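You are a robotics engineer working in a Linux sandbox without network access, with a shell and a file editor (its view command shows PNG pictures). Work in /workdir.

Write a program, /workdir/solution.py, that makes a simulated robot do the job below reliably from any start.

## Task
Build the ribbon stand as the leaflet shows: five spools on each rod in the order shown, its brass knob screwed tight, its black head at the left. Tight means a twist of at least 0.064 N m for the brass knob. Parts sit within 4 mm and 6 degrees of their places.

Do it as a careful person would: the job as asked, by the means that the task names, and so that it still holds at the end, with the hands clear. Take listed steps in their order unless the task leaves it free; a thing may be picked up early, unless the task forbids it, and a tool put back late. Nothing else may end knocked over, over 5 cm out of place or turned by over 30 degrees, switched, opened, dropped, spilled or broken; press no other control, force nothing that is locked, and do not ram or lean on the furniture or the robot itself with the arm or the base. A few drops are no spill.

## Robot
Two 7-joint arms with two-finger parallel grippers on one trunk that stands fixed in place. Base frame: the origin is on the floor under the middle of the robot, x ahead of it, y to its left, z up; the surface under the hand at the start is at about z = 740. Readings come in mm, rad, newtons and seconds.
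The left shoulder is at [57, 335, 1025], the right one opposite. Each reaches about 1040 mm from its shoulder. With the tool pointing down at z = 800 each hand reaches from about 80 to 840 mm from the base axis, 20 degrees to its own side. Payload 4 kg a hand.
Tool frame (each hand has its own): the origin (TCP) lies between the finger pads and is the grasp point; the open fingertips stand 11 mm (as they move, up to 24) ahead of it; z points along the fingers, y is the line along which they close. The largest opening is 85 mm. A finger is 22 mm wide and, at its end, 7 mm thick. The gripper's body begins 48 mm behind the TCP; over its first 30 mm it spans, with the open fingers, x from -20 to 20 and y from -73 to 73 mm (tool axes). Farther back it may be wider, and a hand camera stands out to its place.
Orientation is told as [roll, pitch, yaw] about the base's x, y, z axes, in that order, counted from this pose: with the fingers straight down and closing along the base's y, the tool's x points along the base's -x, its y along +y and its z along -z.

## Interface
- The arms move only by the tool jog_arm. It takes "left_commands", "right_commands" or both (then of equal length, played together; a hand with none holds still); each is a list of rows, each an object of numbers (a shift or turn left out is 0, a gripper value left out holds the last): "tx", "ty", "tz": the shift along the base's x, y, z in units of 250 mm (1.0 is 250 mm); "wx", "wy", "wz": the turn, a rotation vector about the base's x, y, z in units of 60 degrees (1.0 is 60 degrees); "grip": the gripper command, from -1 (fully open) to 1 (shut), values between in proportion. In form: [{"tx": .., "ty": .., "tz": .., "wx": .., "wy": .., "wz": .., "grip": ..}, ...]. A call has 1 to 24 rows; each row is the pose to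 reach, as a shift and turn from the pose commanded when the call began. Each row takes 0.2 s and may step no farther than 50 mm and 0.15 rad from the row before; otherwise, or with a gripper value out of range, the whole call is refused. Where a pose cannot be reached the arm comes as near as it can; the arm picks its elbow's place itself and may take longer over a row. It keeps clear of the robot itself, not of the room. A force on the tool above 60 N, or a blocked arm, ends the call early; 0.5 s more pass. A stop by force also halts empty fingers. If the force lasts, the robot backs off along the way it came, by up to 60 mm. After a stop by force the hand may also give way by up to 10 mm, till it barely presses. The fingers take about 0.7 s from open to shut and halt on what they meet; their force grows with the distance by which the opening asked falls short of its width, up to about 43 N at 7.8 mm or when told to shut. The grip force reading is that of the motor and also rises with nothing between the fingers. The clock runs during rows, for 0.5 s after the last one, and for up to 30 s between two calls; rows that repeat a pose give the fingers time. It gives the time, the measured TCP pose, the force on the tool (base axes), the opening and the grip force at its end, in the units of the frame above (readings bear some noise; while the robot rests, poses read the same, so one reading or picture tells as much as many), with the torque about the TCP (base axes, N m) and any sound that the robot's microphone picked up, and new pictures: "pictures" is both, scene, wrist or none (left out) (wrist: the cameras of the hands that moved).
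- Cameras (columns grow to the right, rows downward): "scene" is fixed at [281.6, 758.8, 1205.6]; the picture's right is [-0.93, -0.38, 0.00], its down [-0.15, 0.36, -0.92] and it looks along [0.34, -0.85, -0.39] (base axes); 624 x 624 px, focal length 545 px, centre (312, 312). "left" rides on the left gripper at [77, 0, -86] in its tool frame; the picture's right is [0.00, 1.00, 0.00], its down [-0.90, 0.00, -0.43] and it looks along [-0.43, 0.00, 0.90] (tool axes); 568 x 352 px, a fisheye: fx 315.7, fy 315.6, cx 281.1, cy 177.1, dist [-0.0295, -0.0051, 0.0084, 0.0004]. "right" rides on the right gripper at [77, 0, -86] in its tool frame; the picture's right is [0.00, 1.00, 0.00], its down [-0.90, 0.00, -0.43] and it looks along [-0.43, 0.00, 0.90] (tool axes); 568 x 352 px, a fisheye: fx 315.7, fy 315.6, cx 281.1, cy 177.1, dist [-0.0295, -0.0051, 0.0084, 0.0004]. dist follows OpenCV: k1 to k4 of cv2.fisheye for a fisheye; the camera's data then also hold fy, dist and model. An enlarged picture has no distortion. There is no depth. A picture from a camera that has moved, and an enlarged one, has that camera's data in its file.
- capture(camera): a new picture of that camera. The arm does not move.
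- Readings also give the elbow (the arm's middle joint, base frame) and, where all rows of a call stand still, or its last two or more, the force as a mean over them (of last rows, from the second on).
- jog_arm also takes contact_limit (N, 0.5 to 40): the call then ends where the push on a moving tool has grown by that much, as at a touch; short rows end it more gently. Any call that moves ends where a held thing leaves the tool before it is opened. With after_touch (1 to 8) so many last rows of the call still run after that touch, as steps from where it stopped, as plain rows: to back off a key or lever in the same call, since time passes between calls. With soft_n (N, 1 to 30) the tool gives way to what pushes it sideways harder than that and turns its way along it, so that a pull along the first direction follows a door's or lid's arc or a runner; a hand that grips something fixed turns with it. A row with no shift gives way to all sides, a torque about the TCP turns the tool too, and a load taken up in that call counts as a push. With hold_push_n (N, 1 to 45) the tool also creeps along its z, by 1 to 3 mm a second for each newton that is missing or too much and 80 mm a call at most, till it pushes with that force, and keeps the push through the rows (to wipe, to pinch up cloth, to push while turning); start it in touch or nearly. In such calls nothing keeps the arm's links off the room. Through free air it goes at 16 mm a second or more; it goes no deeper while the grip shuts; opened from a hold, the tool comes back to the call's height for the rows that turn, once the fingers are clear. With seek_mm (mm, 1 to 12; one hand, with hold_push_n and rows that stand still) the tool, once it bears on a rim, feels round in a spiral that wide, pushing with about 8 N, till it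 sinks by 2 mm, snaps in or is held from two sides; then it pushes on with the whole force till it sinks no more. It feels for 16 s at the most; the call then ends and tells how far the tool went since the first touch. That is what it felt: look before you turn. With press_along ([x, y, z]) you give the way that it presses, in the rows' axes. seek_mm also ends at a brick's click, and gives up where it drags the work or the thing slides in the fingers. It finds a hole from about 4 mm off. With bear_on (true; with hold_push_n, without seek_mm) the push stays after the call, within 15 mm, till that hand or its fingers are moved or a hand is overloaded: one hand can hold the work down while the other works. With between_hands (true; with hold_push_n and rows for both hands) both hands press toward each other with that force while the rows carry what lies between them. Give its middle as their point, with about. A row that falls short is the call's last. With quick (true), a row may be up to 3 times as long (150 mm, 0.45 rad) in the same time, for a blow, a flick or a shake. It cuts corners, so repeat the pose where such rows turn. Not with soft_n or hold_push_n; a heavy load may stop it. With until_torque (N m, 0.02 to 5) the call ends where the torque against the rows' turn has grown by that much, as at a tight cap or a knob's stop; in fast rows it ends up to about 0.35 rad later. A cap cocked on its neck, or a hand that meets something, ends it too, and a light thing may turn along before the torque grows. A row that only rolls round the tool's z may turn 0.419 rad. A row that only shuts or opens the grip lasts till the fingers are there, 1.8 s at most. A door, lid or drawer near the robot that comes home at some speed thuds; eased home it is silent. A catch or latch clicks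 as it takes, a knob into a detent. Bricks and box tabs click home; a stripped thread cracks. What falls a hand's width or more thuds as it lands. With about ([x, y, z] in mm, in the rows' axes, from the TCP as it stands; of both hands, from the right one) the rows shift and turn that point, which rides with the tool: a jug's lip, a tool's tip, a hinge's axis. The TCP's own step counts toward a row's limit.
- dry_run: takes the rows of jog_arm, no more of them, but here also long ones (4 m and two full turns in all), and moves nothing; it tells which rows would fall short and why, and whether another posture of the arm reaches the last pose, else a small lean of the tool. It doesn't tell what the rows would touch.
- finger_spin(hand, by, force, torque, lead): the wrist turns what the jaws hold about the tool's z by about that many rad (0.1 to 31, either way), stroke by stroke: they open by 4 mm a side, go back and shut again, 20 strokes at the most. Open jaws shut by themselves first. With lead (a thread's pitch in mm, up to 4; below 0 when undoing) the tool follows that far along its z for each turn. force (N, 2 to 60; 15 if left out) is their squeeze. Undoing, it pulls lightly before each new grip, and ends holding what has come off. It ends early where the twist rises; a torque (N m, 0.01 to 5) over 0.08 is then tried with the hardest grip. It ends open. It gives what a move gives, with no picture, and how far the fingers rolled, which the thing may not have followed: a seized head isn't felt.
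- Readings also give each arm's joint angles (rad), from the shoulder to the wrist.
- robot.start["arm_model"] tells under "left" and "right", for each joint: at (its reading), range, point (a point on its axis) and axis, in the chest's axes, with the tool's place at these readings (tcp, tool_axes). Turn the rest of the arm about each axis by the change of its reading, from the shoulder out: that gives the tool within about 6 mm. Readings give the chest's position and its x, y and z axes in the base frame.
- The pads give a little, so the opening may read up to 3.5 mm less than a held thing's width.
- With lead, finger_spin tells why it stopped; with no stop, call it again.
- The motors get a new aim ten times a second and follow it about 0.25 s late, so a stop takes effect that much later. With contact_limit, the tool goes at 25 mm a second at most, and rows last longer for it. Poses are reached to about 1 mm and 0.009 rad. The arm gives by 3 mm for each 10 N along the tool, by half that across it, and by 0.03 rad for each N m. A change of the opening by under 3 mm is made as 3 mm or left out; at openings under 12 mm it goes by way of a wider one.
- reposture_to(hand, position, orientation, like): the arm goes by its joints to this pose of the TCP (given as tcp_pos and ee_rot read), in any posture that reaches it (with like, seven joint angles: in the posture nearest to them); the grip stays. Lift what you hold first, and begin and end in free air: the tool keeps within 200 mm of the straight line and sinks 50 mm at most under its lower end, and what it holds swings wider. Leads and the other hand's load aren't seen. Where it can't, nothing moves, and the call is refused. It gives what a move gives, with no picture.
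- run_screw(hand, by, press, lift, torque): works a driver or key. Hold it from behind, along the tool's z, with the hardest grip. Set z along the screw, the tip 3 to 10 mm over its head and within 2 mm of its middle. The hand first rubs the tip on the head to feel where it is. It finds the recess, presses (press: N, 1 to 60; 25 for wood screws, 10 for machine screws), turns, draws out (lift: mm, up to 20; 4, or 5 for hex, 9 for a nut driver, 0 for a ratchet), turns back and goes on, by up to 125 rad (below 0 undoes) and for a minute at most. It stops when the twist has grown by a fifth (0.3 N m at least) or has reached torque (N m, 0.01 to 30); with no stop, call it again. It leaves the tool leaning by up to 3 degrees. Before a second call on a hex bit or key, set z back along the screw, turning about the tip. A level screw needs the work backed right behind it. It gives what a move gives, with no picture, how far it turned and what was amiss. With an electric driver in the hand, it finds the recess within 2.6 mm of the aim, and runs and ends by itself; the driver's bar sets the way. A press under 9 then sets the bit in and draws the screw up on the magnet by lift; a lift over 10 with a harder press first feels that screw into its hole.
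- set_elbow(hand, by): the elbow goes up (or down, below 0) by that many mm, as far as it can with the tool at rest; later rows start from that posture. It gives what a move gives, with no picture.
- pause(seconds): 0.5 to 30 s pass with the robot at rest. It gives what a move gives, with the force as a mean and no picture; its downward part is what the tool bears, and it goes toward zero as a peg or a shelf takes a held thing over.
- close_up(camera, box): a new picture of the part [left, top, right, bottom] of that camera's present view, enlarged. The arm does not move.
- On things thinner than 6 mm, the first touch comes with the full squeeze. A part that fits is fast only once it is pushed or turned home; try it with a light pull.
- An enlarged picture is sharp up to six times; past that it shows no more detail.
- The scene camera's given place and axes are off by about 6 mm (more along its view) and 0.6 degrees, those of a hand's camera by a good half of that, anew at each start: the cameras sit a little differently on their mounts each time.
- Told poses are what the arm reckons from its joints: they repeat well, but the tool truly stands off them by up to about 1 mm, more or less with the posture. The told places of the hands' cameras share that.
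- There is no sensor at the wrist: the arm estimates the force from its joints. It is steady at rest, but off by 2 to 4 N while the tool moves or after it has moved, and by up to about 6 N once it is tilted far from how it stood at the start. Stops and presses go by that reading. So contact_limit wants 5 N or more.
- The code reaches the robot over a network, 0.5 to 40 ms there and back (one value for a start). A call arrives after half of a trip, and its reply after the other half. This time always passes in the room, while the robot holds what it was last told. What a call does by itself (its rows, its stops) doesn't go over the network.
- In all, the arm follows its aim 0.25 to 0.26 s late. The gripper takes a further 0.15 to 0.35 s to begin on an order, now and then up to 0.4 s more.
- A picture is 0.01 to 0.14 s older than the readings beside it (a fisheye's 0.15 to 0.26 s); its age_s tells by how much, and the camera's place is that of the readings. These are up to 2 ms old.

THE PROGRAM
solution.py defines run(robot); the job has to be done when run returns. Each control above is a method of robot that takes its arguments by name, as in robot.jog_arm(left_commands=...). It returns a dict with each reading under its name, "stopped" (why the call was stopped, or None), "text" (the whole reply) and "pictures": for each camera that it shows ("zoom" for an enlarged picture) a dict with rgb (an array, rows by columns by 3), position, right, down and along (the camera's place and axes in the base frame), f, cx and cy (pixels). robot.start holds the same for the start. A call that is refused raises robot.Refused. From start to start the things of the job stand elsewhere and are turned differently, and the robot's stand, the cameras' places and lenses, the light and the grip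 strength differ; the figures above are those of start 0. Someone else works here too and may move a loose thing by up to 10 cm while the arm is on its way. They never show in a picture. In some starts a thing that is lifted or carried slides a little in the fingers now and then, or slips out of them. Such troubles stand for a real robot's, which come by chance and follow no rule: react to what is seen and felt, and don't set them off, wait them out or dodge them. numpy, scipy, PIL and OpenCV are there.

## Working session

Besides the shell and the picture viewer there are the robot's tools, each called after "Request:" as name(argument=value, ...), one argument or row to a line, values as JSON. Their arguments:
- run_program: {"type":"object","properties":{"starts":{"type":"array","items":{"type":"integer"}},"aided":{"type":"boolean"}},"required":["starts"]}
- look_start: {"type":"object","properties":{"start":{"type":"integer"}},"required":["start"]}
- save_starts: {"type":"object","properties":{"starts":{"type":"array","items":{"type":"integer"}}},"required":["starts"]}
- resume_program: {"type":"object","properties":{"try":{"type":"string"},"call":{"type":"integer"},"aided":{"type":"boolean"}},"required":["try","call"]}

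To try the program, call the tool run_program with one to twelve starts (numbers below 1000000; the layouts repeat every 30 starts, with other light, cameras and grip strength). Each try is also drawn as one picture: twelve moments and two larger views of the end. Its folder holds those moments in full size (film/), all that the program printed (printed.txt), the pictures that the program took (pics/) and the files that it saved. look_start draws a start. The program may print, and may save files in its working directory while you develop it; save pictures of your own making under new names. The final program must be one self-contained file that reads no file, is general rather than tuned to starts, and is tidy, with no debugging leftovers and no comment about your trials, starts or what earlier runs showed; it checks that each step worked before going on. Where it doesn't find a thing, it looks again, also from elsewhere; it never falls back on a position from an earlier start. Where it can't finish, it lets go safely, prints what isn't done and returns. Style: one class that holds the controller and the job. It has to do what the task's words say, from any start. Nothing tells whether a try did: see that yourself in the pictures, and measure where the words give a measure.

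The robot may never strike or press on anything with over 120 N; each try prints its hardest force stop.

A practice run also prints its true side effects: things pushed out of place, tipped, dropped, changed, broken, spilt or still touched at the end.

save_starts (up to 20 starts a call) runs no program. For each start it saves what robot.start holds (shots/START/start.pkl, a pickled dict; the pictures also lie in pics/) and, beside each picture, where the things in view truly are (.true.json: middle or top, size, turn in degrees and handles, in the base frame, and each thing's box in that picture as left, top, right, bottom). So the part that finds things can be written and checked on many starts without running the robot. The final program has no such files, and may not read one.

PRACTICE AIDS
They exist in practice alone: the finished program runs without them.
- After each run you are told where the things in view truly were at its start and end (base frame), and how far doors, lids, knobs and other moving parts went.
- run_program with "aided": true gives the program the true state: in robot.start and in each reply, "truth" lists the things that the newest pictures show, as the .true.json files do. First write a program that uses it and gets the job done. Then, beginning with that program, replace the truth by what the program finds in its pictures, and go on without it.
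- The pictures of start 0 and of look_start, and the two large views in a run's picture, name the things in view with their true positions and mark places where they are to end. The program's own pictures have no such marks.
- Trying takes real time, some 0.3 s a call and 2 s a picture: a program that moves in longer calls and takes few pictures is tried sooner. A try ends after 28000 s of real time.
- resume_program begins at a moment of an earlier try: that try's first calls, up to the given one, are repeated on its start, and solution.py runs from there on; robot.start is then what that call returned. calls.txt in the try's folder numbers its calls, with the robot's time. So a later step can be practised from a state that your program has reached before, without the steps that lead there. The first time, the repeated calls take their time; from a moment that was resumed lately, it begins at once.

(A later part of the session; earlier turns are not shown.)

```bash
cd /workdir && wc -l src/* && cat src/00_head* src/10_eyes*
```

```text
  506 src/00_head.py
  150 src/10_eyes.py
  157 src/12_find.py
  173 src/15_arms.py
  109 src/20_plan.py
  442 src/30_job.py
 1537 total
"""Builds the ribbon stand of the leaflet: two panels, two rods with five spools each, two knobs.

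Lengths are in mm and poses are 4 x 4 matrices in the robot's base frame. A round part has its
origin in the middle of its underside and z along its axis. The base has its origin in the middle
of its top, x to the right and y to the rear; a panel has the same axes, with its origin between
the shoulders that rest on the base.
"""
from functools import lru_cache
from itertools import islice, product
from types import SimpleNamespace

import cv2
import numpy as np
from scipy.ndimage import map_coordinates
from scipy.optimize import least_squares
from scipy.spatial.transform import Rotation

TABLE = 740.0
BENCH = ((330, 930), (-680, 620))
UP = np.array([0.0, 0.0, 1.0])
SIDE = {"left": 1, "right": -1}
UPPER_ARM, FOREARM, HAND = 421.0, 314.0, 310.0

# A knob's height on its rod after the first stroke of the wrist and when it is home; the stroke and its advance.
STARTED, SEATED = 148.0, 143.0
STROKE, SINK = 5.2, 0.83

# The leaflet: for each rod its name, the height and depth of its notches, and its spools from the head on.
ROWS = [("front rod", (-40, 50.5), ("red", "orange", "yellow", "green", "teal")),
        ("rear rod", (40, 105), ("black", "blue", "purple", "pink", "white"))]

# Colours of the ribbons, as multiples of the mat's red, green and blue.
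RIBBONS = {
    "red": (1.22, 0.42, 0.45), "orange": (1.34, 0.86, 0.54), "yellow": (1.32, 1.18, 0.56),
    "green": (0.54, 0.94, 0.53), "teal": (0.39, 0.88, 0.95), "black": (0.41, 0.39, 0.41),
    "blue": (0.46, 0.57, 1.12), "purple": (0.82, 0.46, 1.02), "pink": (1.32, 0.97, 1.15),
    "white": (1.33, 1.28, 1.35),
}


# ---- Poses

def pose(p=(0, 0, 0), turn=(0, 0, 0)):
    T = np.eye(4)
    T[:3, :3], T[:3, 3] = Rotation.from_rotvec(turn).as_matrix(), p
    return T


def yawed(x, y, z, yaw):
    return pose((x, y, z), (0, 0, yaw))


def aimed(p, tilt, bearing=0.0):
    """The tool at p, pointing down and tilted by so many degrees toward the bearing, where its camera is."""
    return yawed(*p, bearing) @ pose(turn=(0, -np.radians(tilt), 0)) @ pose(turn=(np.pi, 0, 0))


def raised(T, height):
    return pose(height * UP) @ T


def drawn_back(T, distance):
    return T @ pose(-distance * UP)


def shifted(T, frame, step):
    """T after a shift and turn, given as six numbers in the axes of a frame."""
    return frame @ pose(step[:3], step[3:]) @ inverse(frame) @ T


def apply(T, points):
    return np.asarray(points, float) @ np.swapaxes(T[..., :3, :3], -1, -2) + (
        T[:3, 3] if T.ndim == 2 else T[..., None, :3, 3])


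def inverse(T):
    return np.linalg.inv(T)


def turn_between(A, B):
    return Rotation.from_matrix(B[:3, :3] @ A[:3, :3].T).as_rotvec()


def length(v):
    return np.linalg.norm(v, axis=-1)


def apart(A, B):
    return length(A[..., :3, 3] - B[..., :3, 3])


def unit(v):
    return v / np.maximum(length(v), 1e-9)[..., None]


def heading(v):
    return np.arctan2(v[..., 1], v[..., 0])


def wrap(angle):
    return (angle + np.pi) % (2 * np.pi) - np.pi


def straight(A, B, pitch=40.0):
    """Poses on the straight way from A to B, without A."""
    turn = turn_between(A, B)
    count = int(max(apart(A, B) / pitch, length(turn) / 0.13)) + 1
    return [pose(A[:3, 3] + s * (B - A)[:3, 3], s * turn) @ pose(-A[:3, 3]) @ A
            for s in np.arange(1, count + 1) / count]


# ---- The arm with its elbow up, for places of the wrist that are counted from the shoulder

def forearm(wrist):
    """The forearm's axes: z along it, x down and y to the left."""
    reach = length(wrist)
    slope = np.arccos(wrist[..., 2] / reach) + np.arccos(
        np.clip((FOREARM ** 2 + reach ** 2 - UPPER_ARM ** 2) / (2 * FOREARM * reach), -1, 1))
    angles = np.stack([heading(wrist), slope], -1)
    return Rotation.from_euler("ZY", angles.reshape(-1, 2)).as_matrix().reshape(*wrist.shape, 3)


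def wrist_joints(wrist, tools):
    """The swing, the bend and the twist of the wrist for these tool poses."""
    M = np.swapaxes(forearm(wrist), -1, -2) @ tools[..., :3, :3]
    return np.stack([heading(M[..., 2]), np.arccos(np.clip(M[..., 2, 2], -1, 1)), -heading(M[..., 2, :])], -1)


def within_reach(wrist):
    """The wrist's place, shifted level so that the arm is neither stretched out nor has its elbow over the shoulder."""
    radius, z = length(wrist[..., :2])[..., None], wrist[..., 2:]
    near = np.maximum(330, 100 + np.sqrt(np.maximum(FOREARM ** 2 - (408 - z) ** 2, 0)))
    far = np.sqrt(np.maximum(724 ** 2 - z ** 2, 1))
    return np.concatenate([wrist[..., :2] * np.clip(radius, near, far) / radius, z], -1)


# ---- Shapes
# A solid is (pose, half sizes, round). An edge sample is (point, tangent, two directions that have to face
# the camera for it to show, by how much); a flank sample is (point on a cylinder's axis, axis, a radius).

def circle(radius, count=24):
    a = np.arange(count) * 2 * np.pi / count
    return radius * np.c_[np.cos(a), np.sin(a), 0 * a]


def rings(radii, z):
    return np.concatenate([circle(r, 16) + z * UP for r in radii])


def grid(xs, ys, zs=0.0):
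    return np.stack(np.meshgrid(xs, ys, zs, indexing="ij"), -1).reshape(-1, 3).astype(float)


def box(xs, ys, zs):
    span = np.array([xs, ys, zs], float)
    return pose(span.mean(1)), np.ptp(span, axis=1) / 2, False


def drum(radius, low, high):
    return box((-radius, radius), (-radius, radius), (low, high))[:2] + (True,)


def placed(T, solids):
    return [(T @ P, half, is_round) for P, half, is_round in solids]


def gap(solids, points, beyond=30.0):
    """Distance from each point to the nearest solid, below zero inside it, and no more than beyond."""
    flat = points.reshape(-1, 3)
    least = np.full(len(flat), beyond)
    x, y, z = np.ascontiguousarray(flat.T)
    for T, half, is_round in solids:
        mid, span = T[:3, 3], np.abs(T[:3, :3]) @ half + beyond
        near = np.flatnonzero(z < mid[2] + span[2])
        near = near[(np.abs(x[near] - mid[0]) < span[0]) & (np.abs(y[near] - mid[1]) < span[1])]
        if len(near):
            q = np.abs((flat[near] - mid) @ T[:3, :3])
            q = np.c_[length(q[:, :2]), q[:, 2]] - half[1:] if is_round else q - half
            least[near] = np.minimum(least[near], length(np.maximum(q, 0)) + np.minimum(q.max(1), 0))
    return least.reshape(points.shape[:-1])


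def skin(solids, pitch=11.0):
    """Points all over the surface of these solids."""
    points = []
    for T, half, is_round in solids:
        lattice = grid(*[np.linspace(-1, 1, int(2 * h / pitch) + 2) for h in half])
        lattice = lattice[np.abs(lattice).max(1) == 1]
        if is_round:
            lattice[:, :2] = unit(lattice[:, :2]) * np.abs(lattice[:, :2]).max(1, keepdims=True)
        points.append(apply(T, lattice * half))
    return np.concatenate(points)


def edge(points, tangents, first, second, margin=0.0):
    return np.stack(np.broadcast_arrays(points, tangents, first, second, margin * UP), 1)


def ring(radius, z, face, side=0, count=32):
    """A circle seen from above (face 1) or below (-1): its near side (1), its far side (-1) or all of it."""
    out = circle(1, count)
    return edge(radius * out + z * UP, np.cross(UP, out), face * UP, side * out if side else face * UP, 0.2 * (not side))


def rim(radius, z, face, count=32):
    """The end of a cylinder, where it forms the outline."""
    return np.concatenate([ring(radius, z, face, -1, count), ring(radius, z, -face, 1, count)])


def line(a, b, first, second=None, pitch=4.0, inset=1.5):
    """A straight marking on a face, or the corner between two faces, given by their normals."""
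    a, b = np.array(a, float), np.array(b, float)
    along = np.linspace(inset, length(b - a) - inset, max(2, int(length(b - a) / pitch)))
    looks = [(first, first, 0.2)] if second is None else [(first, -second), (-first, second), (first, second, 0.35)]
    return np.concatenate([edge(a + along[:, None] * unit(b - a), unit(b - a), *look) for look in looks])


def rectangle(x, y, half_x, half_y, z=0.0, face=1, wall=False, inset=1.5):
    corners = np.array([(1, -1, 0), (1, 1, 0), (-1, 1, 0), (-1, -1, 0)]) * (half_x, half_y, 0) + (x, y, z)
    return np.concatenate([line(a, b, face * UP, np.cross(unit(b - a), UP) if wall else None, inset=inset)
                           for a, b in zip(corners, np.roll(corners, -1, 0))])


def shape(solids, edges=(), flanks=()):
    return SimpleNamespace(
        solids=solids, edges=np.concatenate([np.zeros((0, 5, 3)), *edges]),
        flanks=np.reshape([[z * UP, UP, (radius, 0, 0)] for radius, low, high, pitch in flanks
                           for z in np.arange(low, high, pitch)], (-1, 3, 3)))


def hull(form):
    return np.r_[skin(form.solids), form.edges[:, 0]]


def part(kind, name, T, *parts):
    """A thing of the job: its pose (None while it is missing), where it may be then, and what is mounted on it."""
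    return SimpleNamespace(kind=kind, name=name, T=T, guesses=[], parts=list(parts))


def capped(thing):
    return any(mounted.kind == "knob" for mounted in thing.parts)


def sort_of(thing):
    return "loaded rod" if capped(thing) else thing.kind


def has_yaw(thing, T):
    return thing.kind in ("base", "panel") or abs(T[2, 2]) < 0.99


def shape_of(thing):
    """A thing's shape, with all that is mounted on it. Under a knob the spools have play, so their edges don't count."""
    own = SHAPES["white spool" if thing.name == "white" else thing.kind]
    whole = SimpleNamespace(**vars(own))
    for mounted in thing.parts:
        inner = shape_of(mounted)
        whole.solids = whole.solids + placed(mounted.T, inner.solids)
        for name in ("flanks",) if mounted.kind == "spool" and capped(thing) else ("edges", "flanks"):
            samples = getattr(inner, name) @ mounted.T[:3, :3].T
            samples[:, 0] += mounted.T[:3, 3]
            setattr(whole, name, np.concatenate([getattr(whole, name), samples]))
    return whole


def middle(thing, T):
    return apply(T, skin(shape_of(thing).solids).mean(0))


def panel_shape():
    right = np.array([1.0, 0, 0])
    corners = np.array([(0, y, z) for y, z in (
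        (-64, 0), (-64, 69), (-50.5, 69), (-47.5, 65), (-47.5, 44), (-32.5, 44), (-32.5, 65), (-29.5, 69),
        (-13.5, 69), (18, 123), (29.5, 123), (32.5, 119), (32.5, 99), (47.5, 99), (47.5, 119), (50.5, 123),
        (64, 123), (64, 0))])
    normals = np.cross(right, unit(np.diff(corners, axis=0)))
    faces = [line(a + 4.5 * s * right, b + 4.5 * s * right, s * right, n)
             for a, b, n in zip(corners, corners[1:], normals) for s in (-1, 1)]
    across = [line(c - 4.5 * right, c + 4.5 * right, m, n, pitch=1.5)
              for c, m, n in zip(corners[1:], normals, normals[1:])]
    blocks = [box((-4.5, 4.5), ys, zs) for ys, zs in (
        ((-64, 64), (0, 44)), ((-64, -48.5), (0, 69)), ((-31.5, 64), (0, 69)), ((18, 64), (0, 99)),
        ((18, 31.5), (0, 123)), ((48.5, 64), (0, 123)), ((-48, 48), (-16, 0)))]
    slope = pose((0, 14.3, 89), (-0.528, 0, 0)), np.array([4.5, 14, 31]), False
    return shape(blocks + [slope], faces + across)


def finger_edges(s):
    seen = unit(np.array([1, -0.3 * s, -1]))
    return [line((x, s * y, -25), (x, s * y, 5), seen, pitch=2) for x, y in ((-11, 42.6), (11, 44), (11, 49.1))] + [
        line((-6, s * 42.6, 10.5), (6, s * 42.6, 10.5), seen, pitch=1),
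        line((10.3, s * 43.1, 7.9), (10.3, s * 48.6, 7.9), seen, pitch=0.5, inset=0.5)]


def hand_solids(opening):
    """Body, camera, wrist and then the fingers with their linkage, in the tool's frame."""
    tip, w = 24 - 13 * (opening / 85) ** 2.6, opening / 2
    solids = [box((-22, 22), (-42, 42), (-130, -55)), box((-56, -20), (-25, 25), (-112, -68)),
              box((20, 105), (-20, 20), (-125, -88)), box((20, 95), (-48, 48), (-175, -135)),
              drum(47, -360, -130)]
    for s in (-1, 1):
        solids += [box((-11, 11), (s * w, s * (w + 7)), (tip - 38, tip)),
                   box((-9, 9), (s * (w + 5), s * (w + 13)), (tip - 40, tip - 14)),
                   box((-14, 14), (s * (w + 2), s * (w + 24)), (tip - 62, tip - 40)),
                   box((-20, 20), (s * 10, s * (56 + opening / 5)), (-100, tip - 60))]
    return solids


@lru_cache(maxsize=None)
def hand_skin(opening):
    solids = hand_solids(opening)
    points = skin(solids)
    return points[gap(solids, points) > -1]


SLOTS = [(x, y, half) for x in (-67, 67) for y, half in ((25, 23.5), (-38, 10.5))]
SPOOL_ENDS = [ring(r, 11 + 11 * f, f, side, count) for f in (1, -1) for r, side, count in ((26.8, -1, 32), (6, 0, 16))]
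SHAPES = {
    "spool": shape([drum(26, 0, 22)], SPOOL_ENDS + [
        ring(r, 11 + z * f, f, side, count) for f in (1, -1)
        for r, z, side, count in ((21.6, 11, 0, 32), (10.9, 11, 0, 20), (26.9, 9.7, 1, 32), (25.8, -9.4, 1, 32))],
        [(26, 5, 19, 6)]),
    "white spool": shape([drum(26, 0, 22)], SPOOL_ENDS + [ring(26.8, 11 - 11 * f, f, 1) for f in (1, -1)]),
    "knob": shape([drum(12, 0, 3), drum(7, 3, 16), drum(13.8, 16, 27), drum(12.5, 27, 28)],
                  [rim(13.3, 27.7, 1), rim(13.7, 16, -1), rim(12, 3, 1), rim(11.8, 0, -1), ring(3, 0, -1, count=12)],
                  [(7, 5, 15, 3), (13.9, 17, 27, 2)]),
    "rod": shape([drum(19, 0, 12), drum(7, 12, 25), drum(12, 25, 28), drum(5, 28, 142), drum(3, 142, 152)],
                 [rim(18.7, 11.5, 1), rim(18.8, 0, -1), rim(2.1, 152, 1, 12)],
                 [(19, 2, 11, 2), (5, 30, 140, 4), (2.9, 143, 150, 1.5)]),
    "base": shape([box((-95, 95), (-75, 75), (-18, 0))],
                  [rectangle(x, y, 5, half) for x, y, half in SLOTS]
                  + [rectangle(0, -62.3, 30, 8), rectangle(0, 0, 95, 75, inset=10),
                     rectangle(0, 0, 95, 75, -18, -1, wall=True, inset=10)]),
    "panel": panel_shape(),
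    "groove": shape([box((-19, 19), (-60, 60), (-22, 8))]),
    "leaflet": shape([box((-148, 148), (-210, 210), (-80, 0))], [rectangle(0, 0, 148, 210, inset=10)]),
    "fingers": shape([], finger_edges(-1) + finger_edges(1)),
}


# ---- Looks

def ramp(value, low, high):
    return np.clip((value - low) / (high - low), 0, 1)


def trait(name, colours):
    red, blue = colours[..., 0], colours[..., 2]
    warmth = (red - blue) / (red + blue + 0.1)
    if name == "light":
        return np.minimum(colours.min(-1), 1.4)
    if name.endswith("thing"):
        grey = colours.mean(-1)
        return np.max([ramp(np.ptp(colours, axis=-1) / (grey + 0.05), 0.035, 0.07), ramp(grey, 1.15, 1.3),
                       ramp(grey, 0.7, 0.5)], axis=0)
    if name == "dark":
        return ramp(colours.max(-1), 0.8, 0.6) * ramp(np.abs(warmth), 0.2, 0.1)
    if name == "brass":
        return np.maximum(ramp(warmth, 0.04, 0.12), ramp(red, 1.1, 1.2))
    return ramp(warmth, -0.05, -0.2) if name == "blue" else ramp(warmth, 0.05, 0.13)
< truncated lines 369-393 >
...nob": [(pose(), False, 0.45, [("brass", 1, rings([4, 10], 28)), ("brass", -1, rings([22, 27], 28))])],
    "leaflet": [(pose((74, 0, 131), (0, -np.pi / 3, 0)), True, 0.3, [
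        ("thing", weight, np.concatenate([grid([0.58 * z - ahead], ys, z) for z in (20, 60)]))
        for weight, ahead, ys in ((1, 0, range(-190, 191, 20)), (-0.5, 0, (-240, -225, 225, 240)),
                                  (-0.5, 25, range(-190, 191, 20)))])],
}

# How a part may lie after a fall: the trait that it is found by, and each turn (degrees) and height over the table.
FALLS = {
    "spool": ("solid thing", [((0, 24, 0), 0), ((0, 36, 0), 0), ((0, 0, 0), 20), ((0, 90, 0), 0)]),
    "knob": ("brass", [((0, 84, 0), 0), ((180, 0, 0), 0)]),
    "panel": ("solid wood", [((0, 90 * s, 0), height) for s in (-1, 1) for height in (0, 20)]
              + [((90 * s, 0, 0), 0) for s in (-1, 0, 1)]),
    "rod": ("solid thing", [((0, 96.5, 0), 0)]),
    "loaded rod": ("solid thing", [((0, 90, 0), 0)]),
    "base": ("", []),
}


def resting(form, turn, height=0):
    """The pose in which a shape, turned by so many degrees, rests over the origin."""
    T = pose(turn=np.radians(turn))
    points = apply(T, hull(form))
    return pose(height * UP - points.min(0) - np.ptp(points, axis=0) * (0.5, 0.5, 0)) @ T


def fallen_lies(thing):
    """The lies of a fallen thing. It is known by its section at half its height, a spool by its face if that is up."""
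    mark, falls = FALLS[sort_of(thing)]
    form = shape_of(thing)
    for turn, height in falls:
        T = resting(form, turn, height)
        if thing.kind == "spool" and T[2, 2] > 0.5:
            marks = [(name, weight, np.rint(apply(T, at) / (1, 1, 4)) * (1, 1, 4))
                     for name, weight, at in LIES["spool"][0][3]]
        else:
            x, y, z = apply(T, hull(form)).max(0)
            section = grid(np.arange(-x - 14, x + 14, 3), np.arange(-y - 14, y + 14, 3), round((height + z) / 2))
            room = gap(placed(T, form.solids), section)
            marks = [(mark, 1, section[room < 0]), (mark, -1, section[(room > 6) & (room < 14)])]
        yield T, has_yaw(thing, T), 0.3, marks


# ---- Grasps

def grasp(tool, width, opening, run_in, cost=0.0, mounts=True):
    """The tool's pose on a part, the width that it grips, its opening before and the length of its approach.

    A grasp that doesn't mount serves only to stand the part up or to move it on the table.
    """
    return SimpleNamespace(tool=tool, width=width, opening=opening, run_in=run_in, cost=cost, mounts=mounts)


GRASPS = {
    "spool": [grasp(aimed((-4, 0, 25), 42), 53, 72, 55)] + [
        grasp(aimed((-tilt / 10, 0, 25), tilt), 53, 72, 45, mounts=False) for tilt in (0, 20)],
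    "knob": [grasp(aimed((0, 0, 27), 0), 27.5, 45, 45)] + [
        grasp(tool, 27.5, 45, 45, mounts=False) for tool in (
            aimed((-3, 0, 29), 25), aimed((-14, 0, 31), 55), pose(28 * UP, (np.pi, 0, 0)) @ aimed((-15, 0, 25), 55))],
    "screwing": grasp(aimed((0, 0, 181), 0), 27.5, 60, 40),
    "panel": [grasp(aimed((0, 15, 91), tilt, np.pi / 2), 9, 30, 60, abs(tilt - 10) / 100) for tilt in range(-30, 51, 10)]
    + [grasp(aimed((-21.5 * s, y, z), 90, (1 - s) * np.pi / 2), 16.5, 24.5, 40, mounts=False)
       for s in (-1, 1) for y, z in ((-55.7, 59), (55.7, 114))],
    "rod": [grasp(aimed((0, 0, 164), 0), 6, 30, 30), grasp(aimed((-8, 0, 166), 30), 6, 30, 30),
            grasp(aimed((-13, 0, 52), 70), 10, 30, 40, mounts=False)],
    "loaded rod": [grasp(aimed((-4, 0, 90), tilt), 53, 72, 55, abs(tilt - 70) / 100) for tilt in (60, 70, 80, 88)],
    "base": [grasp(aimed((x, 25 - s * tilt / 4, 19 + tilt / 10), tilt, s * np.pi / 2), 23, 30, 40)
             for x in (-85.3, 85.3) for s in (-1, 1) for tilt in (0, 20)],
}

# The poses, in a part's own frame, in which it looks the same.
SPINS = np.array([yawed(0, 0, 0, np.radians(a)) for a in range(0, 360, 10)])
TURNS = {"spool": np.r_[SPINS, pose(22 * UP, (np.pi, 0, 0)) @ SPINS], "knob": SPINS, "rod": SPINS,
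         "panel": SPINS[:1], "base": SPINS[:1]}

# Tool poses from which a hand camera has a good view of the origin.
LOOKOUTS = np.r_[SPINS @ aimed((-20, 0, 230), 10), SPINS @ aimed((-130, 0, 230), 40)]
CAMERA = np.array([[77.0, 0, -86]])
PARKED = {hand: aimed((450, 570 * side, TABLE + 280), 10) for hand, side in SIDE.items()}


class RibbonStand:
    """The controller of both arms and their cameras, and the job."""

    class Setback(Exception):
        """A step didn't go as it should."""

    def __init__(self, robot):
        self.robot = robot
        self.reading = robot.start
        chest = pose(robot.start["chest position"])
        chest[:3, :3] = np.transpose(robot.start["chest axes"])
        self.shoulder = {hand: apply(chest, (60, 335 * side, 0)) for hand, side in SIDE.items()}
        self.mount = {hand: pose() for hand in SIDE}
        self.mat = {}
        names = [("base", "base"), *[(kind, kind) for kind in ("panel", "rod", "knob")] * 2,
                 *[("spool", colour) for colour in RIBBONS]]
        self.things = [part(kind, name, None) for kind, name in names]
        self.base = self.things[0]
        self.fixtures = []
        self.hand = "left"
        self.held = None

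    def tool(self, hand):
        T = pose(self.reading[hand + "_tcp_pos"])
        T[:3, :3] = Rotation.from_euler("xyz", self.reading[hand + "_ee_rot"]).as_matrix() * (-1, 1, -1)
        return T

    def joints(self, hand):
        return self.reading[hand + "_joint angles"]

    def opening(self, hand):
        return self.reading[hand + "_width"]

    def standing(self):
        """The things whose places are known and which aren't in a hand."""
        return [thing for thing in self.things if thing.T is not None and not (self.held and thing is self.held.thing)]

    def solids(self, *left_out):
        """All that is known to stand on the table."""
        things = [thing for thing in self.things if thing.T is not None and not any(thing is t for t in left_out)]
        return self.fixtures + [solid for thing in things for solid in placed(thing.T, shape_of(thing).solids)]

    # ---- Cameras

    def view(self, hand):
        """A hand camera's newest picture, with the fingers in front of it and its colours relative to the mat."""
        picture = self.reading["pictures"][hand]
        told = pose(picture["position"])
        told[:3, :3] = np.transpose([picture["right"], picture["down"], picture["along"]])
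        view = SimpleNamespace(hand=hand, told=told, lens=picture, rgb=picture["rgb"].astype(np.float32),
                               tool=self.tool(hand), fingers=placed(self.tool(hand), hand_solids(self.opening(hand))[5:]))
        view.blind = np.zeros(view.rgb.shape[:2], np.uint8)
        load = self.held.thing if self.held and hand == self.hand else None
        for T, half, _ in view.fingers + (placed(load.T, shape_of(load).solids) if load else []):
            corners = apply(T, grid(*[(-h - 1, h + 1) for h in half]))
            cv2.fillConvexPoly(view.blind, cv2.convexHull(self.project(view, corners).astype(np.int32)), 1)
        seen = self.sample(view, grid(np.arange(350, 850, 8), np.arange(-560, 520, 8), TABLE))
        seen = seen[np.isfinite(seen[:, 0])]
        if hand in self.mat:
            seen = seen[np.abs(unit(seen) - unit(self.mat[hand])).max(1) < 0.03]
        mat = np.median(seen, axis=0) if len(seen) > 20 else self.mat.get(hand, np.full(3, 170.0))
        self.mat.setdefault(hand, mat)
        view.rgb /= mat.astype(np.float32)
        return view

    def camera(self, view):
        return view.told @ self.mount[view.hand]

    def project(self, view, points):
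        T, lens = self.camera(view), view.lens
        v = (points - T[:3, 3]) @ T[:3, :3]
        r = np.maximum(length(v[..., :2]), 1e-6)
        angle = np.minimum(np.arctan2(r, v[..., 2]), 1.4)
        spread = angle * np.polyval([*lens["dist"][::-1], 1], angle ** 2)
        return v[..., :2] * (spread / r)[..., None] * (lens["f"], lens["fy"]) + (lens["cx"] - 0.5, lens["cy"] - 0.5)

    @staticmethod
    def in_frame(view, pixels):
        return ((pixels > 2) & (pixels < np.array(view.blind.shape[::-1]) - 3)).all(-1)

    def sample(self, view, points):
        """The colours seen toward these points, NaN where the picture doesn't show them."""
        pixels = self.project(view, points)
        seen = self.in_frame(view, pixels)
        seen[seen] = view.blind[tuple(np.rint(pixels[seen]).astype(int).T[::-1])] == 0
        colours = np.full(points.shape, np.nan, np.float32)
        colours[seen] = self.colours(view, pixels[seen])
        return colours

    @staticmethod
    def colours(view, pixels):
        at = np.moveaxis(pixels[..., ::-1], -1, 0)
        return np.stack([map_coordinates(view.rgb[..., c], at, order=1, mode="nearest") for c in range(3)], -1)

    # ---- Fitting a part's edges to pictures

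    def visible_edges(self, view, form, T, others):
        """Points and tangents, in the part's frame, of the outlines and markings that this view shows."""
        eye = apply(inverse(T), self.camera(view)[:3, 3])
        facing = np.einsum("nij,nj->in", form.edges[:, 2:4], unit(eye - form.edges[:, 0]))
        shows = facing.min(0) > length(form.edges[:, 4])
        centre, axis, radius = form.flanks[:, 0], form.flanks[:, 1], length(form.flanks[:, 2])[:, None]
        aside = unit(np.cross(axis, eye - centre))
        away = np.cross(aside, axis)
        sine = np.minimum(radius / ((eye - centre) * away).sum(1, keepdims=True), 1)
        edges = np.concatenate([form.edges[shows, :2]] + [
            np.stack([centre + radius * (sine * away + s * np.sqrt(1 - sine ** 2) * aside), axis], 1) for s in (-1, 1)])
        sight = unit(eye - edges[:, 0])
        keep = (np.abs((edges[:, 1] * sight).sum(1)) < 0.985) & self.in_frame(view, self.project(view, apply(T, edges[:, 0])))
        edges, sight = edges[keep], sight[keep]
        steps = np.minimum(np.r_[2:40:2, 40:260:4], length(eye - edges[:, 0])[:, None] - 25)
        rays = edges[:, None, 0] + sight[:, None] * steps[..., None]
        keep = gap(form.solids, rays, 2.0).min(1) > -0.5
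        keep &= gap(list(others) + view.fingers * bool(form.solids), apply(T, rays), 2.0).min(1) > 0.5
        return edges[keep]

    def combs(self, models, T, frame, steps, reach):
        """For each edge sample: the contrast on a line across it, how each step moves it there, its pixels per mm."""
        contrast, slope, scale = [], [], []
        for view, model in models:
            points = model[:, 0]
            pixels = self.project(view, apply(T, points))
            along = unit(self.project(view, apply(T, points + 0.1 * model[:, 1])) - pixels)
            normal = along[:, ::-1] * (1, -1)
            comb = pixels[:, None] + np.arange(-reach - 0.75, reach + 0.8, 0.5)[:, None] * normal[:, None]
            colours = sum(self.colours(view, comb + s * along[:, None]) for s in (-0.6, 0.6)) / 2
            contrast.append(length(colours[:, 3:] - colours[:, :-3]))
            moved = self.project(view, apply(np.array([shifted(T, frame, 0.01 * step) for step in steps]), points))
            slope.append(100 * ((moved - pixels) * normal).sum(2).T)
            scale.append(view.lens["f"] / length(apply(T, points) - view.told[:3, 3]))
        return np.concatenate(contrast), np.concatenate(slope), np.concatenate(scale)

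    @staticmethod
    def best_shift(contrast, slope, span):
        """Coarse search, over the three freedoms that show most, for the shift that meets the strongest edges."""
        moves = np.abs(slope).mean(0) * span
        tries = np.zeros((1, slope.shape[1]))
        for k in np.argsort(-moves)[:3]:
            count = int(min(moves[k] * 1.5, 7))
            values = span * np.arange(-count, count + 1) / max(count, 1)
            tries = (tries[:, None] + values[:, None] * np.eye(slope.shape[1])[k]).reshape(-1, slope.shape[1])
        wide = 2 * int(moves.max() / 7) + 1
        contrast = cv2.blur(cv2.dilate(np.minimum(contrast, 0.35), np.ones((1, wide), np.uint8)), (3, 1))
        at = np.rint(2 * tries @ slope.T).astype(int) + contrast.shape[1] // 2
        inside = np.clip(at, 0, contrast.shape[1] - 1)
        met = contrast[np.arange(len(slope)), inside] * (at == inside)
        return tries[np.argmax(met.mean(1) * (1 - 0.03 * (tries ** 2).sum(1)))]

    def fit(self, views, form, T, slack, others=(), frame=None):
        """Moves a shape till its edges lie on those of the pictures.

        slack tells how far off the pose may be, in mm and rad along and about the axes of the frame, which are
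        level if none is given. Returns the pose and the share of its visible edges that were found, which is NaN
        if too few are in view.
        """
        if frame is None:
            frame = pose(apply(T, np.mean(form.edges[:, 0], axis=0)))
        steps = np.diag(slack)[np.flatnonzero(slack)]
        start, x = T, np.zeros(len(steps))
        for stage, (span, reach) in enumerate(((1, 40), (0.25, 12), (0, 3), (0, 2), (0, 2))):
            if stage in (0, 2):
                models = [(view, self.visible_edges(view, form, T, others)) for view in views]
                models = [(view, model) for view, model in models if len(model) > 10]
            if not models:
                return start, np.nan
            contrast, slope, scale = self.combs(models, T, frame, steps, reach)
            if span:
                x = x + self.best_shift(contrast, slope, span)
            else:
                peak = contrast[:, 1:-1].argmax(1) + 1
                before, top, after = (contrast[np.arange(len(peak)), peak + k] for k in (-1, 0, 1))
                found = (top >= before) & (top >= after) & (top > 0.07)
                miss = peak / 2 - reach + 0.25 * (before - after) / np.minimum(before - 2 * top + after, -1e-6) * found
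                allowed, change = np.maximum(1 if len(views) == 1 else 1.4, 0.5 * scale), 0 * x
                for width in (2.0, 1.0, 0.6, 0.6):
                    weight = found * np.minimum(top / 0.2, 1) / (1 + ((miss - slope @ change) / allowed / width) ** 2) ** 2
                    weighted = slope.T * weight / allowed ** 2
                    change = np.linalg.solve(weighted @ slope + np.eye(len(x)), weighted @ miss - x)
                x = x + change
            T = shifted(start, frame, x @ steps)
        return T, np.mean(found & (np.abs(miss - slope @ change) < allowed))

    def locate(self, views, thing, T, reach=7):
        """Fits a thing that rests near this pose. Its height is known, so a fitted one only takes up camera errors."""
        fitted, share = self.fit(views, shape_of(thing), T, (reach, reach, 1, 0, 0, 0.009 * reach * has_yaw(thing, T)),
                                 self.solids(thing))
        return raised(fitted, T[2, 3] - fitted[2, 3]), share

    @staticmethod
    def best(fits):
        return max(fits, key=lambda fit: np.nan_to_num(fit[1]))
```

```bash
cd /workdir && cat src/12_find*
```

```text
    # ---- Finding the parts

    def candidates(self, views, lie, area, count):
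        """The poses in this area (x range, y range) that best meet the marks of a part that lies so."""
        rest, turns, least, marks = lie
        cell = 3.0 if turns else 2.0
        half = int(max(length(points[:, :2]).max() for _, _, points in marks) / cell) + 2
        xs, ys = (np.arange(low - half * cell, high + half * cell, cell) for low, high in area)
        layers = {}
        for z in {z for _, _, points in marks for z in points[:, 2]}:
            colours = np.array([self.sample(view, grid(xs, ys, TABLE + z)) for view in views])
            seen = np.isfinite(colours[..., 0])
            for name in {name for name, _, points in marks if z in points[:, 2]}:
                shown = trait(name, colours)
                fused = (np.where(seen, shown, 1).min(0) if name.startswith("solid")
                         else np.nansum(shown, axis=0) / np.maximum(seen.sum(0), 1))
                fused = np.where(seen.any(0), fused, 1.0 if name == "light" else 0.3)
                layers[name, z] = fused.reshape(len(xs), len(ys)).astype(np.float32)
        yaws = np.radians(np.arange(0, 360, 5)) if turns else [0.0]
        scores = np.zeros((len(yaws), len(xs), len(ys)), np.float32)
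        for score, yaw in zip(scores, yaws):
            kernels = {key: np.zeros((2 * half + 1, 2 * half + 1), np.float32) for key in layers}
            for name, weight, points in marks:
                cells = np.rint(apply(yawed(0, 0, 0, yaw), points)[:, :2] / cell).astype(int) + half
                for (i, j), z in zip(cells, points[:, 2]):
                    kernels[name, z][i, j] += weight / len(points)
            score += sum(cv2.filter2D(layers[key], -1, kernels[key]) for key in layers)
        best = np.pad(scores.max(0)[half:-half, half:-half], half)
        best[gap(self.solids(), grid(xs, ys, TABLE + max(z for _, z in layers)), 2.0).reshape(best.shape) < 1] = 0
        found = []
        while len(found) < count and best.max() > least:
            i, j = np.unravel_index(best.argmax(), best.shape)
            found.append(yawed(xs[i], ys[j], TABLE, yaws[scores[:, i, j].argmax()]) @ rest)
            cv2.circle(best, (int(j), int(i)), int(24 / cell), 0, -1)
        return found

    def ribbon(self, views, T):
        """The name of the colour that a spool shows upward, or None if it doesn't look like a spool."""
        def colour(points):
            seen = np.concatenate([self.sample(view, apply(T, points)) for view in views])
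            return np.nanmedian(seen, axis=0) if np.isfinite(seen[:, 0]).sum() >= 10 else np.zeros(3)

        if T[2, 2] > 0.5:
            ring, rims = colour(rings([14, 18], 22)), colour(rings([8.4, 24], 22))
        else:
            ring, rims = colour(26 * T[2, :3] + grid([-3, 0, 3], [-3, 0, 3], [8, 11, 14])), np.full(3, 1.3)
        if not ring.any() or rims.min() < 0.75 or rims.min() < 0.72 * rims.max():
            return None
        names, shades = list(RIBBONS), np.array(list(RIBBONS.values()))
        misses = 3 * length(unit(shades) - unit(ring)) + 0.5 * np.abs(shades.mean(1) / 1.3 - ring.mean() / rims.mean())
        return names[misses.argmin()]

    def shows_hole(self, views, T):
        """Whether most views show a dark spot at this pose's origin, as the underside of a knob has."""
        votes = [(inner.min() < 0.6 * np.median(outer)) - 0.5 for inner, outer in (
            [self.sample(view, apply(T, rings(radii, 0)))[:, 0] for radii in ([0, 1.5], [7])] for view in views)
            if np.isfinite(outer).all()]
        return sum(votes) > 0

    def calibrate(self, views):
        """Finds how the hand cameras sit on their mounts: from spools and slots in several views, and the fingers."""
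        sights, marks, far, near = [], [], [], []
        for view in views:
            for T in self.candidates([view], LIES["spool"][0], BENCH, 12):
                T, share = self.fit([view], SHAPES["spool"], T, (3, 3, 0, 0, 0, 0))
                if share > 0.7 and self.ribbon([view], T):
                    sights.append((view, apply(T, 22 * UP), 22))
        for T in self.candidates(views, LIES["base"][0], BENCH, 1):
            for view in views:
                seen, share = self.fit([view], SHAPES["base"], T, (8, 8, 4, 0, 0, 0.06))
                slots = apply(seen, [(x, y, 0) for x, y, _ in SLOTS])
                if share > 0.6:
                    sights += [(view, slot, 18) for slot in slots[np.isfinite(self.sample(view, slots)[:, 0])]]
        for view, point, height in sights:
            same = [k for k, mark in enumerate(marks) if length(mark - point) < 20]
            if not same:
                marks.append(np.r_[point[:2], TABLE + height])
            far.append((view, same[0] if same else len(marks) - 1, self.project(view, point)))
        marks = np.reshape(marks, (-1, 3))

        def misses(x):
            self.mount = {hand: pose(3 * v[:3], 0.006 * v[3:]) for hand, v in zip(SIDE, np.split(x[:12], 2))}
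            points = marks + np.c_[x[12:].reshape(-1, 2), np.zeros(len(marks))]
            return np.concatenate([x[:12]] + [2 * (self.project(view, points[k]) - pixel) for view, k, pixel in far]
                                  + [2 * (self.project(view, pads) - pixels).ravel() for view, pads, pixels in near])

        x = least_squares(misses, np.zeros(12 + 2 * len(marks)), loss="soft_l1").x
        misses(x)
        pads = grid([0], [-43, 43], [-20, 8])
        for view in views:
            T, share = self.fit([view], SHAPES["fingers"], view.tool, (3, 3, 3, 0, 0, 0), frame=view.tool)
            if share > 0.85:
                near.append((view, apply(view.tool, pads), self.project(view, apply(T, pads))))
        misses(least_squares(misses, x, loss="soft_l1").x)

    def find_leaflet(self, views):
        """Notes where the leaflet leans behind the parts, so that the hands keep off it."""
        fits = [self.fit(views, SHAPES["leaflet"], T, (18, 18, 0, 0, 0, 0.06), frame=pose(apply(T, (-148, 0, 0))))
                for T in self.candidates(views, LIES["leaflet"][0], ((650, 1000), (-350, 350)), 8) if T[0, 0] > 0]
        if fits:
            self.fixtures += placed(self.best(fits)[0], SHAPES["leaflet"].solids)

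    @staticmethod
    def lies(thing):
        """How a thing may lie. A rod that stands with parts on it is known by the topmost of them."""
        if thing.kind == "rod" and thing.parts:
            top = thing.parts[-1]
            _, _, least, marks = LIES[top.kind][0]
            return [(pose(), False, 0.7 * least, [(name, weight, apply(top.T, at)) for name, weight, at in marks])]
        return [(rest, turns, least * (0.5 if thing.parts else 1), marks) for rest, turns, least, marks in LIES[thing.kind]]

    def missing(self):
        return [thing for thing in self.things if thing.T is None]

    def lose(self, thing, *guesses):
        thing.guesses, thing.T = [*guesses, thing.T], None

    def sighting(self, views, thing, T, fallen=False, others=()):
        """Fits a thing near this pose. Returns the pose and the credit that the fit deserves."""
        if thing.kind == "spool" and self.ribbon(views, T) != thing.name:
            return T, 0
        form = shape_of(thing)
        slack = (6, 6, 4, 0.15, 0.15, 0.2) if fallen else (6, 6, 0, 0, 0, 0.1 * has_yaw(thing, T))
        T, share = self.fit(views, form, T, slack, others)
        if thing.kind == "knob" and T[2, 2] > 0.9 and self.shows_hole(views, raised(T, 28)):
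            return T, 0
        if fallen:
            sunk = TABLE - apply(T, hull(form))[:, 2].min()
            return raised(T, sunk * (sunk > -3)), (share - 0.06) * (share > 0.55 and sunk < 4)
        return T, share * (share > (0.3 if thing.kind == "spool" else 0.5))

    def has_room(self, thing, T):
        """Whether a thing could be there, among the others. A panel's foot may be in the rack."""
        solids = placed(T, shape_of(thing).solids)
        points = np.r_[skin(solids), [P[:3, 3] for P, _, _ in solids]]
        points = points[(points[:, 2] > TABLE + 35) | (thing.kind != "panel" or T[2, 2] < 0.9)]
        return gap(self.solids(), points).min() > -5

    def detect(self, views, least=0.0):
        """Gives each missing thing the pose at which these views show it best. One that was lost may have fallen."""
        finds, spots = [], {}
        for thing in self.missing() if views else ():
            fits = [self.sighting(views, thing, T, others=self.solids()) for T in thing.guesses]
            for fallen in (False, True):
                if fallen and (not thing.guesses or self.best(fits)[1] > 0.85):
                    break
                key, count = (thing.kind, len(thing.parts), fallen), 16 if thing.kind in ("spool", "knob") else 6
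                if key not in spots:
                    lies = fallen_lies(thing) if fallen else self.lies(thing)
                    spots[key] = [T for lie in lies for T in self.candidates(views, lie, BENCH, count)]
                sightings = [self.sighting(views, thing, T, fallen) for T in spots[key]]
                fits += [(T, credit) for T, credit in sightings if credit > 0 and self.has_room(thing, T)]
            finds += [(credit, T, thing) for T, credit in fits if credit > least]
        for _, T, thing in sorted(finds, key=lambda find: -find[0]):
            if thing.T is None and all(length(middle(other, other.T) - middle(thing, T)) > 20 for other in self.standing()):
                thing.T = T
```

```bash
cd /workdir && cat src/15_arms* 
```

```text
    # ---- Moving the arms

    def follow(self, ways, opening=None, look=False, **options):
        """Leads each hand through its poses, and tells whether that went without a stop."""
        rows = max(map(len, ways.values())) + 2 * look
        ways = {hand: way + way[-1:] * (rows - len(way)) for hand, way in ways.items()}
        for first in range(0, rows, 24):
            commands = {hand + "_commands": self.rows(self.tool(hand), way[first:first + 24], opening)
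                        for hand, way in ways.items()}
            self.obey(self.robot.jog_arm, pictures="wrist" if look and first + 24 >= rows else "none",
                      **commands, **options)
            ends = [(self.tool(hand), way[:first + 24][-1]) for hand, way in ways.items()]
            if self.reading["stopped"] or any(apart(*end) > 12 or length(turn_between(*end)) > 0.05 for end in ends):
                return False
        return True

    @staticmethod
    def rows(start, way, opening):
        rows, last = [], np.zeros(3)
        for T in way:
            turn = turn_between(start, T)
            last = min((turn, turn - 2 * np.pi * unit(turn)), key=lambda v: length(v - last))
            values = np.r_[(T - start)[:3, 3] / 250, last / np.radians(60)]
            rows.append(dict(zip(("tx", "ty", "tz", "wx", "wy", "wz"), values.tolist())))
            if opening is not None:
                rows[-1]["grip"] = float(np.clip(1 - 2 * opening / 85, -1, 1))
        return rows

    def obey(self, control, **arguments):
        """Calls one of the robot's controls and keeps track of what the hand holds."""
        try:
            self.reading = control(**arguments)
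        except self.robot.Refused as refusal:
            raise self.Setback(f"the robot refused a move ({refusal})") from refusal
        if self.held:
            thing = self.held.thing
            thing.T = self.tool(self.hand) @ self.held.T
            if "left the tool" in (self.reading["stopped"] or "") or self.opening(self.hand) < self.held.grip.width - 4:
                thing.T[2, 3] = self.held.origin[2, 3]
                self.lose(thing, self.held.goal)
                self.held = None
                raise self.Setback(f"the {thing.name} slipped out of the fingers")

    def glide(self, goal, pitch=40.0, **options):
        """The working hand goes straight to a pose. Tells whether it got there."""
        return self.follow({self.hand: straight(self.tool(self.hand), goal, pitch)}, **options)

    def glance(self, goal):
        """The working hand goes straight toward a pose, and returns its view from where it got."""
        if not self.glide(goal, 20, look=True):
            self.glide(self.tool(self.hand), look=True)
        return self.view(self.hand)

    def set_opening(self, opening):
        self.follow({self.hand: [self.tool(self.hand)]}, opening)

    def wrist(self, hand, tools):
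        return tools[..., :3, 3] - HAND * tools[..., :3, 2] - self.shoulder[hand]

    def twist(self, hand):
        """The twist that the wrist would have with the elbow up, counted on past half a turn as its joints are."""
        tool, joints = self.tool(hand), self.joints(hand)
        swing, _, twist = wrist_joints(self.wrist(hand, tool), tool)
        about = SIDE[hand] * (joints[4] + joints[6]) - swing
        return about + wrap(twist - about)

    def twist_at(self, hand, tool):
        return wrist_joints(self.wrist(hand, tool), tool)[2]

    def rolled(self, tool, twist):
        """This pose of the working hand, rolled about its own axis till the wrist has this twist."""
        return tool @ yawed(0, 0, 0, twist - self.twist_at(self.hand, tool))

    def way(self, hand, goal, height):
        """Poses that lead straight up or down to a height, across at that height, and on to the goal.

        Across, the wrist's joints turn evenly, so that they don't run into their limits and the wrist doesn't flip.
        """
        start = self.tool(hand)
        ends = np.array([raised(T, height - T[2, 3]) for T in (start, goal)])
        wrists = within_reach(self.wrist(hand, ends))
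        joints = wrist_joints(wrists, ends)
        joints[0, 2] = self.twist(hand) + wrap(joints[0, 2] - self.twist(hand))
        joints = np.clip(joints, (-2.2, 0.35, -2.8), (2.2, 1.8, 2.8))
        count = int(max(apart(*ends) / 12, np.abs(joints[1] - joints[0]).max() / 0.04)) + 2
        wrists = np.linspace(*wrists, count)
        turns = Rotation.from_euler("ZYZ", np.linspace(*joints, count) + (0, 0, np.pi)).as_matrix()
        tools = np.array([ends[0]] * count)
        for _ in range(6):
            wrists = within_reach(wrists + 0.6 * (height - tools[:, 2, 3:]) * UP)
            tools[:, :3, :3] = forearm(wrists) @ turns
            tools[:, :3, 3] = self.shoulder[hand] + wrists + HAND * tools[:, :3, 2]
        corners = [start, tools[0]]
        for T, after in zip(tools[1:], tools[2:]):
            if len(straight(corners[-1], after, 45)) > 1:
                corners.append(T)
        corners += [tools[-1], goal]
        return [T for A, B in zip(corners, corners[1:]) if apart(A, B) > 1 or length(turn_between(A, B)) > 0.01
                for T in straight(A, B, 30 if B is goal else 45)] + [goal]

    def load(self):
        """Points all over the held thing, in the tool's frame."""
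        return apply(self.held.T, skin(shape_of(self.held.thing).solids)) if self.held else np.zeros((0, 3))

    def overhang(self):
        return length(self.load()).max(initial=20) - 20

    def clear_way(self, goal, opening):
        """The lowest way to the goal that leaves room round the hand and its load; else the roomiest.

        An empty hand stays high, and so does any hand while a thing is missing.
        """
        start, solids = self.tool(self.hand), self.solids(self.held and self.held.thing)
        points = np.r_[hand_skin(round(max(opening or 0, self.opening(self.hand)))), self.load()]
        wanted = min(25, self.room([start, goal], points, solids) - 1)
        lowest = (min if self.held else max)(start[2, 3], goal[2, 3])
        if (self.missing() or not self.held) and length((goal - start)[:2, 3]) > 80:
            lowest = max(lowest, TABLE + 200 + self.overhang())
        best = -np.inf, None
        for height in np.arange(lowest, max(lowest, TABLE + 380) + 1, 25):
            way = self.way(self.hand, goal, height)
            dense = [T for A, B in zip([start] + way, way) for T in straight(A, B, 14)]
            room = self.room(dense, points, solids)
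            if room >= wanted:
                return way
            best = max(best, (room, way), key=lambda option: option[0])
        return best[1]

    def stride(self, way, opening, look):
        """Leads the working hand along a way in stretches, raising the elbow wherever it has drifted aside."""
        for first in range(0, len(way), 12):
            if abs(self.joints(self.hand)[2]) > 0.6:
                self.obey(self.robot.set_elbow, hand=self.hand, by=200)
            if not self.follow({self.hand: way[first:first + 12]}, opening, look and first + 12 >= len(way)):
                return False
        return True

    def travel(self, goal, opening=None, look=False):
        """Brings the working hand to a pose in free air, if need be in a new posture, and returns its view."""
        for attempt in range(3):
            if attempt == 2 or abs(self.joints(self.hand)[4]) > 2.8 or self.joints(self.hand)[5] < -0.2:
                self.start_afresh()
            if self.stride(self.clear_way(goal, opening), opening, look):
                return self.view(self.hand) if look else None
            if self.reading["stopped"]:
                for thing in self.standing():
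                    if length((thing.T - self.tool(self.hand))[:2, 3]) < 150:
                        self.lose(thing)
                raise self.Setback(f"the {self.hand} hand met something on its way")
        raise self.Setback(f"the {self.hand} arm doesn't get there")

    def start_afresh(self):
        """Lifts the hand and leads the arm by its joints, a quarter of the way at a time, to an easy posture."""
        hand, side = self.hand, SIDE[self.hand]
        self.glide(raised(self.tool(hand), max(0, TABLE + 230 + self.overhang() - self.tool(hand)[2, 3])))
        easy = -side * heading(self.wrist(hand, self.tool(hand))), 0.3, 0, 1.4, 0, 1.4, 0
        for joints in np.linspace(self.joints(hand), easy, 5)[1:]:
            T = pose(self.shoulder[hand])
            for swing, bend, link in zip(joints[:6:2] * (-side, side, side), joints[1::2], (UPPER_ARM, FOREARM, HAND)):
                T = T @ yawed(0, 0, 0, swing) @ pose(turn=(0, bend, 0)) @ pose(link * UP)
            angles = Rotation.from_matrix((T @ yawed(0, 0, 0, side * joints[6]))[:3, :3] * (1, -1, -1)).as_euler("xyz")
            self.obey(self.robot.reposture_to, hand=hand, position=T[:3, 3].tolist(), orientation=angles.tolist(),
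                      like=joints.tolist())

    def park(self):
        if apart(self.tool(self.hand), PARKED[self.hand]) > 10:
            self.travel(PARKED[self.hand])

    def use(self, hand):
        if hand != self.hand:
            self.park()
            self.hand = hand
```

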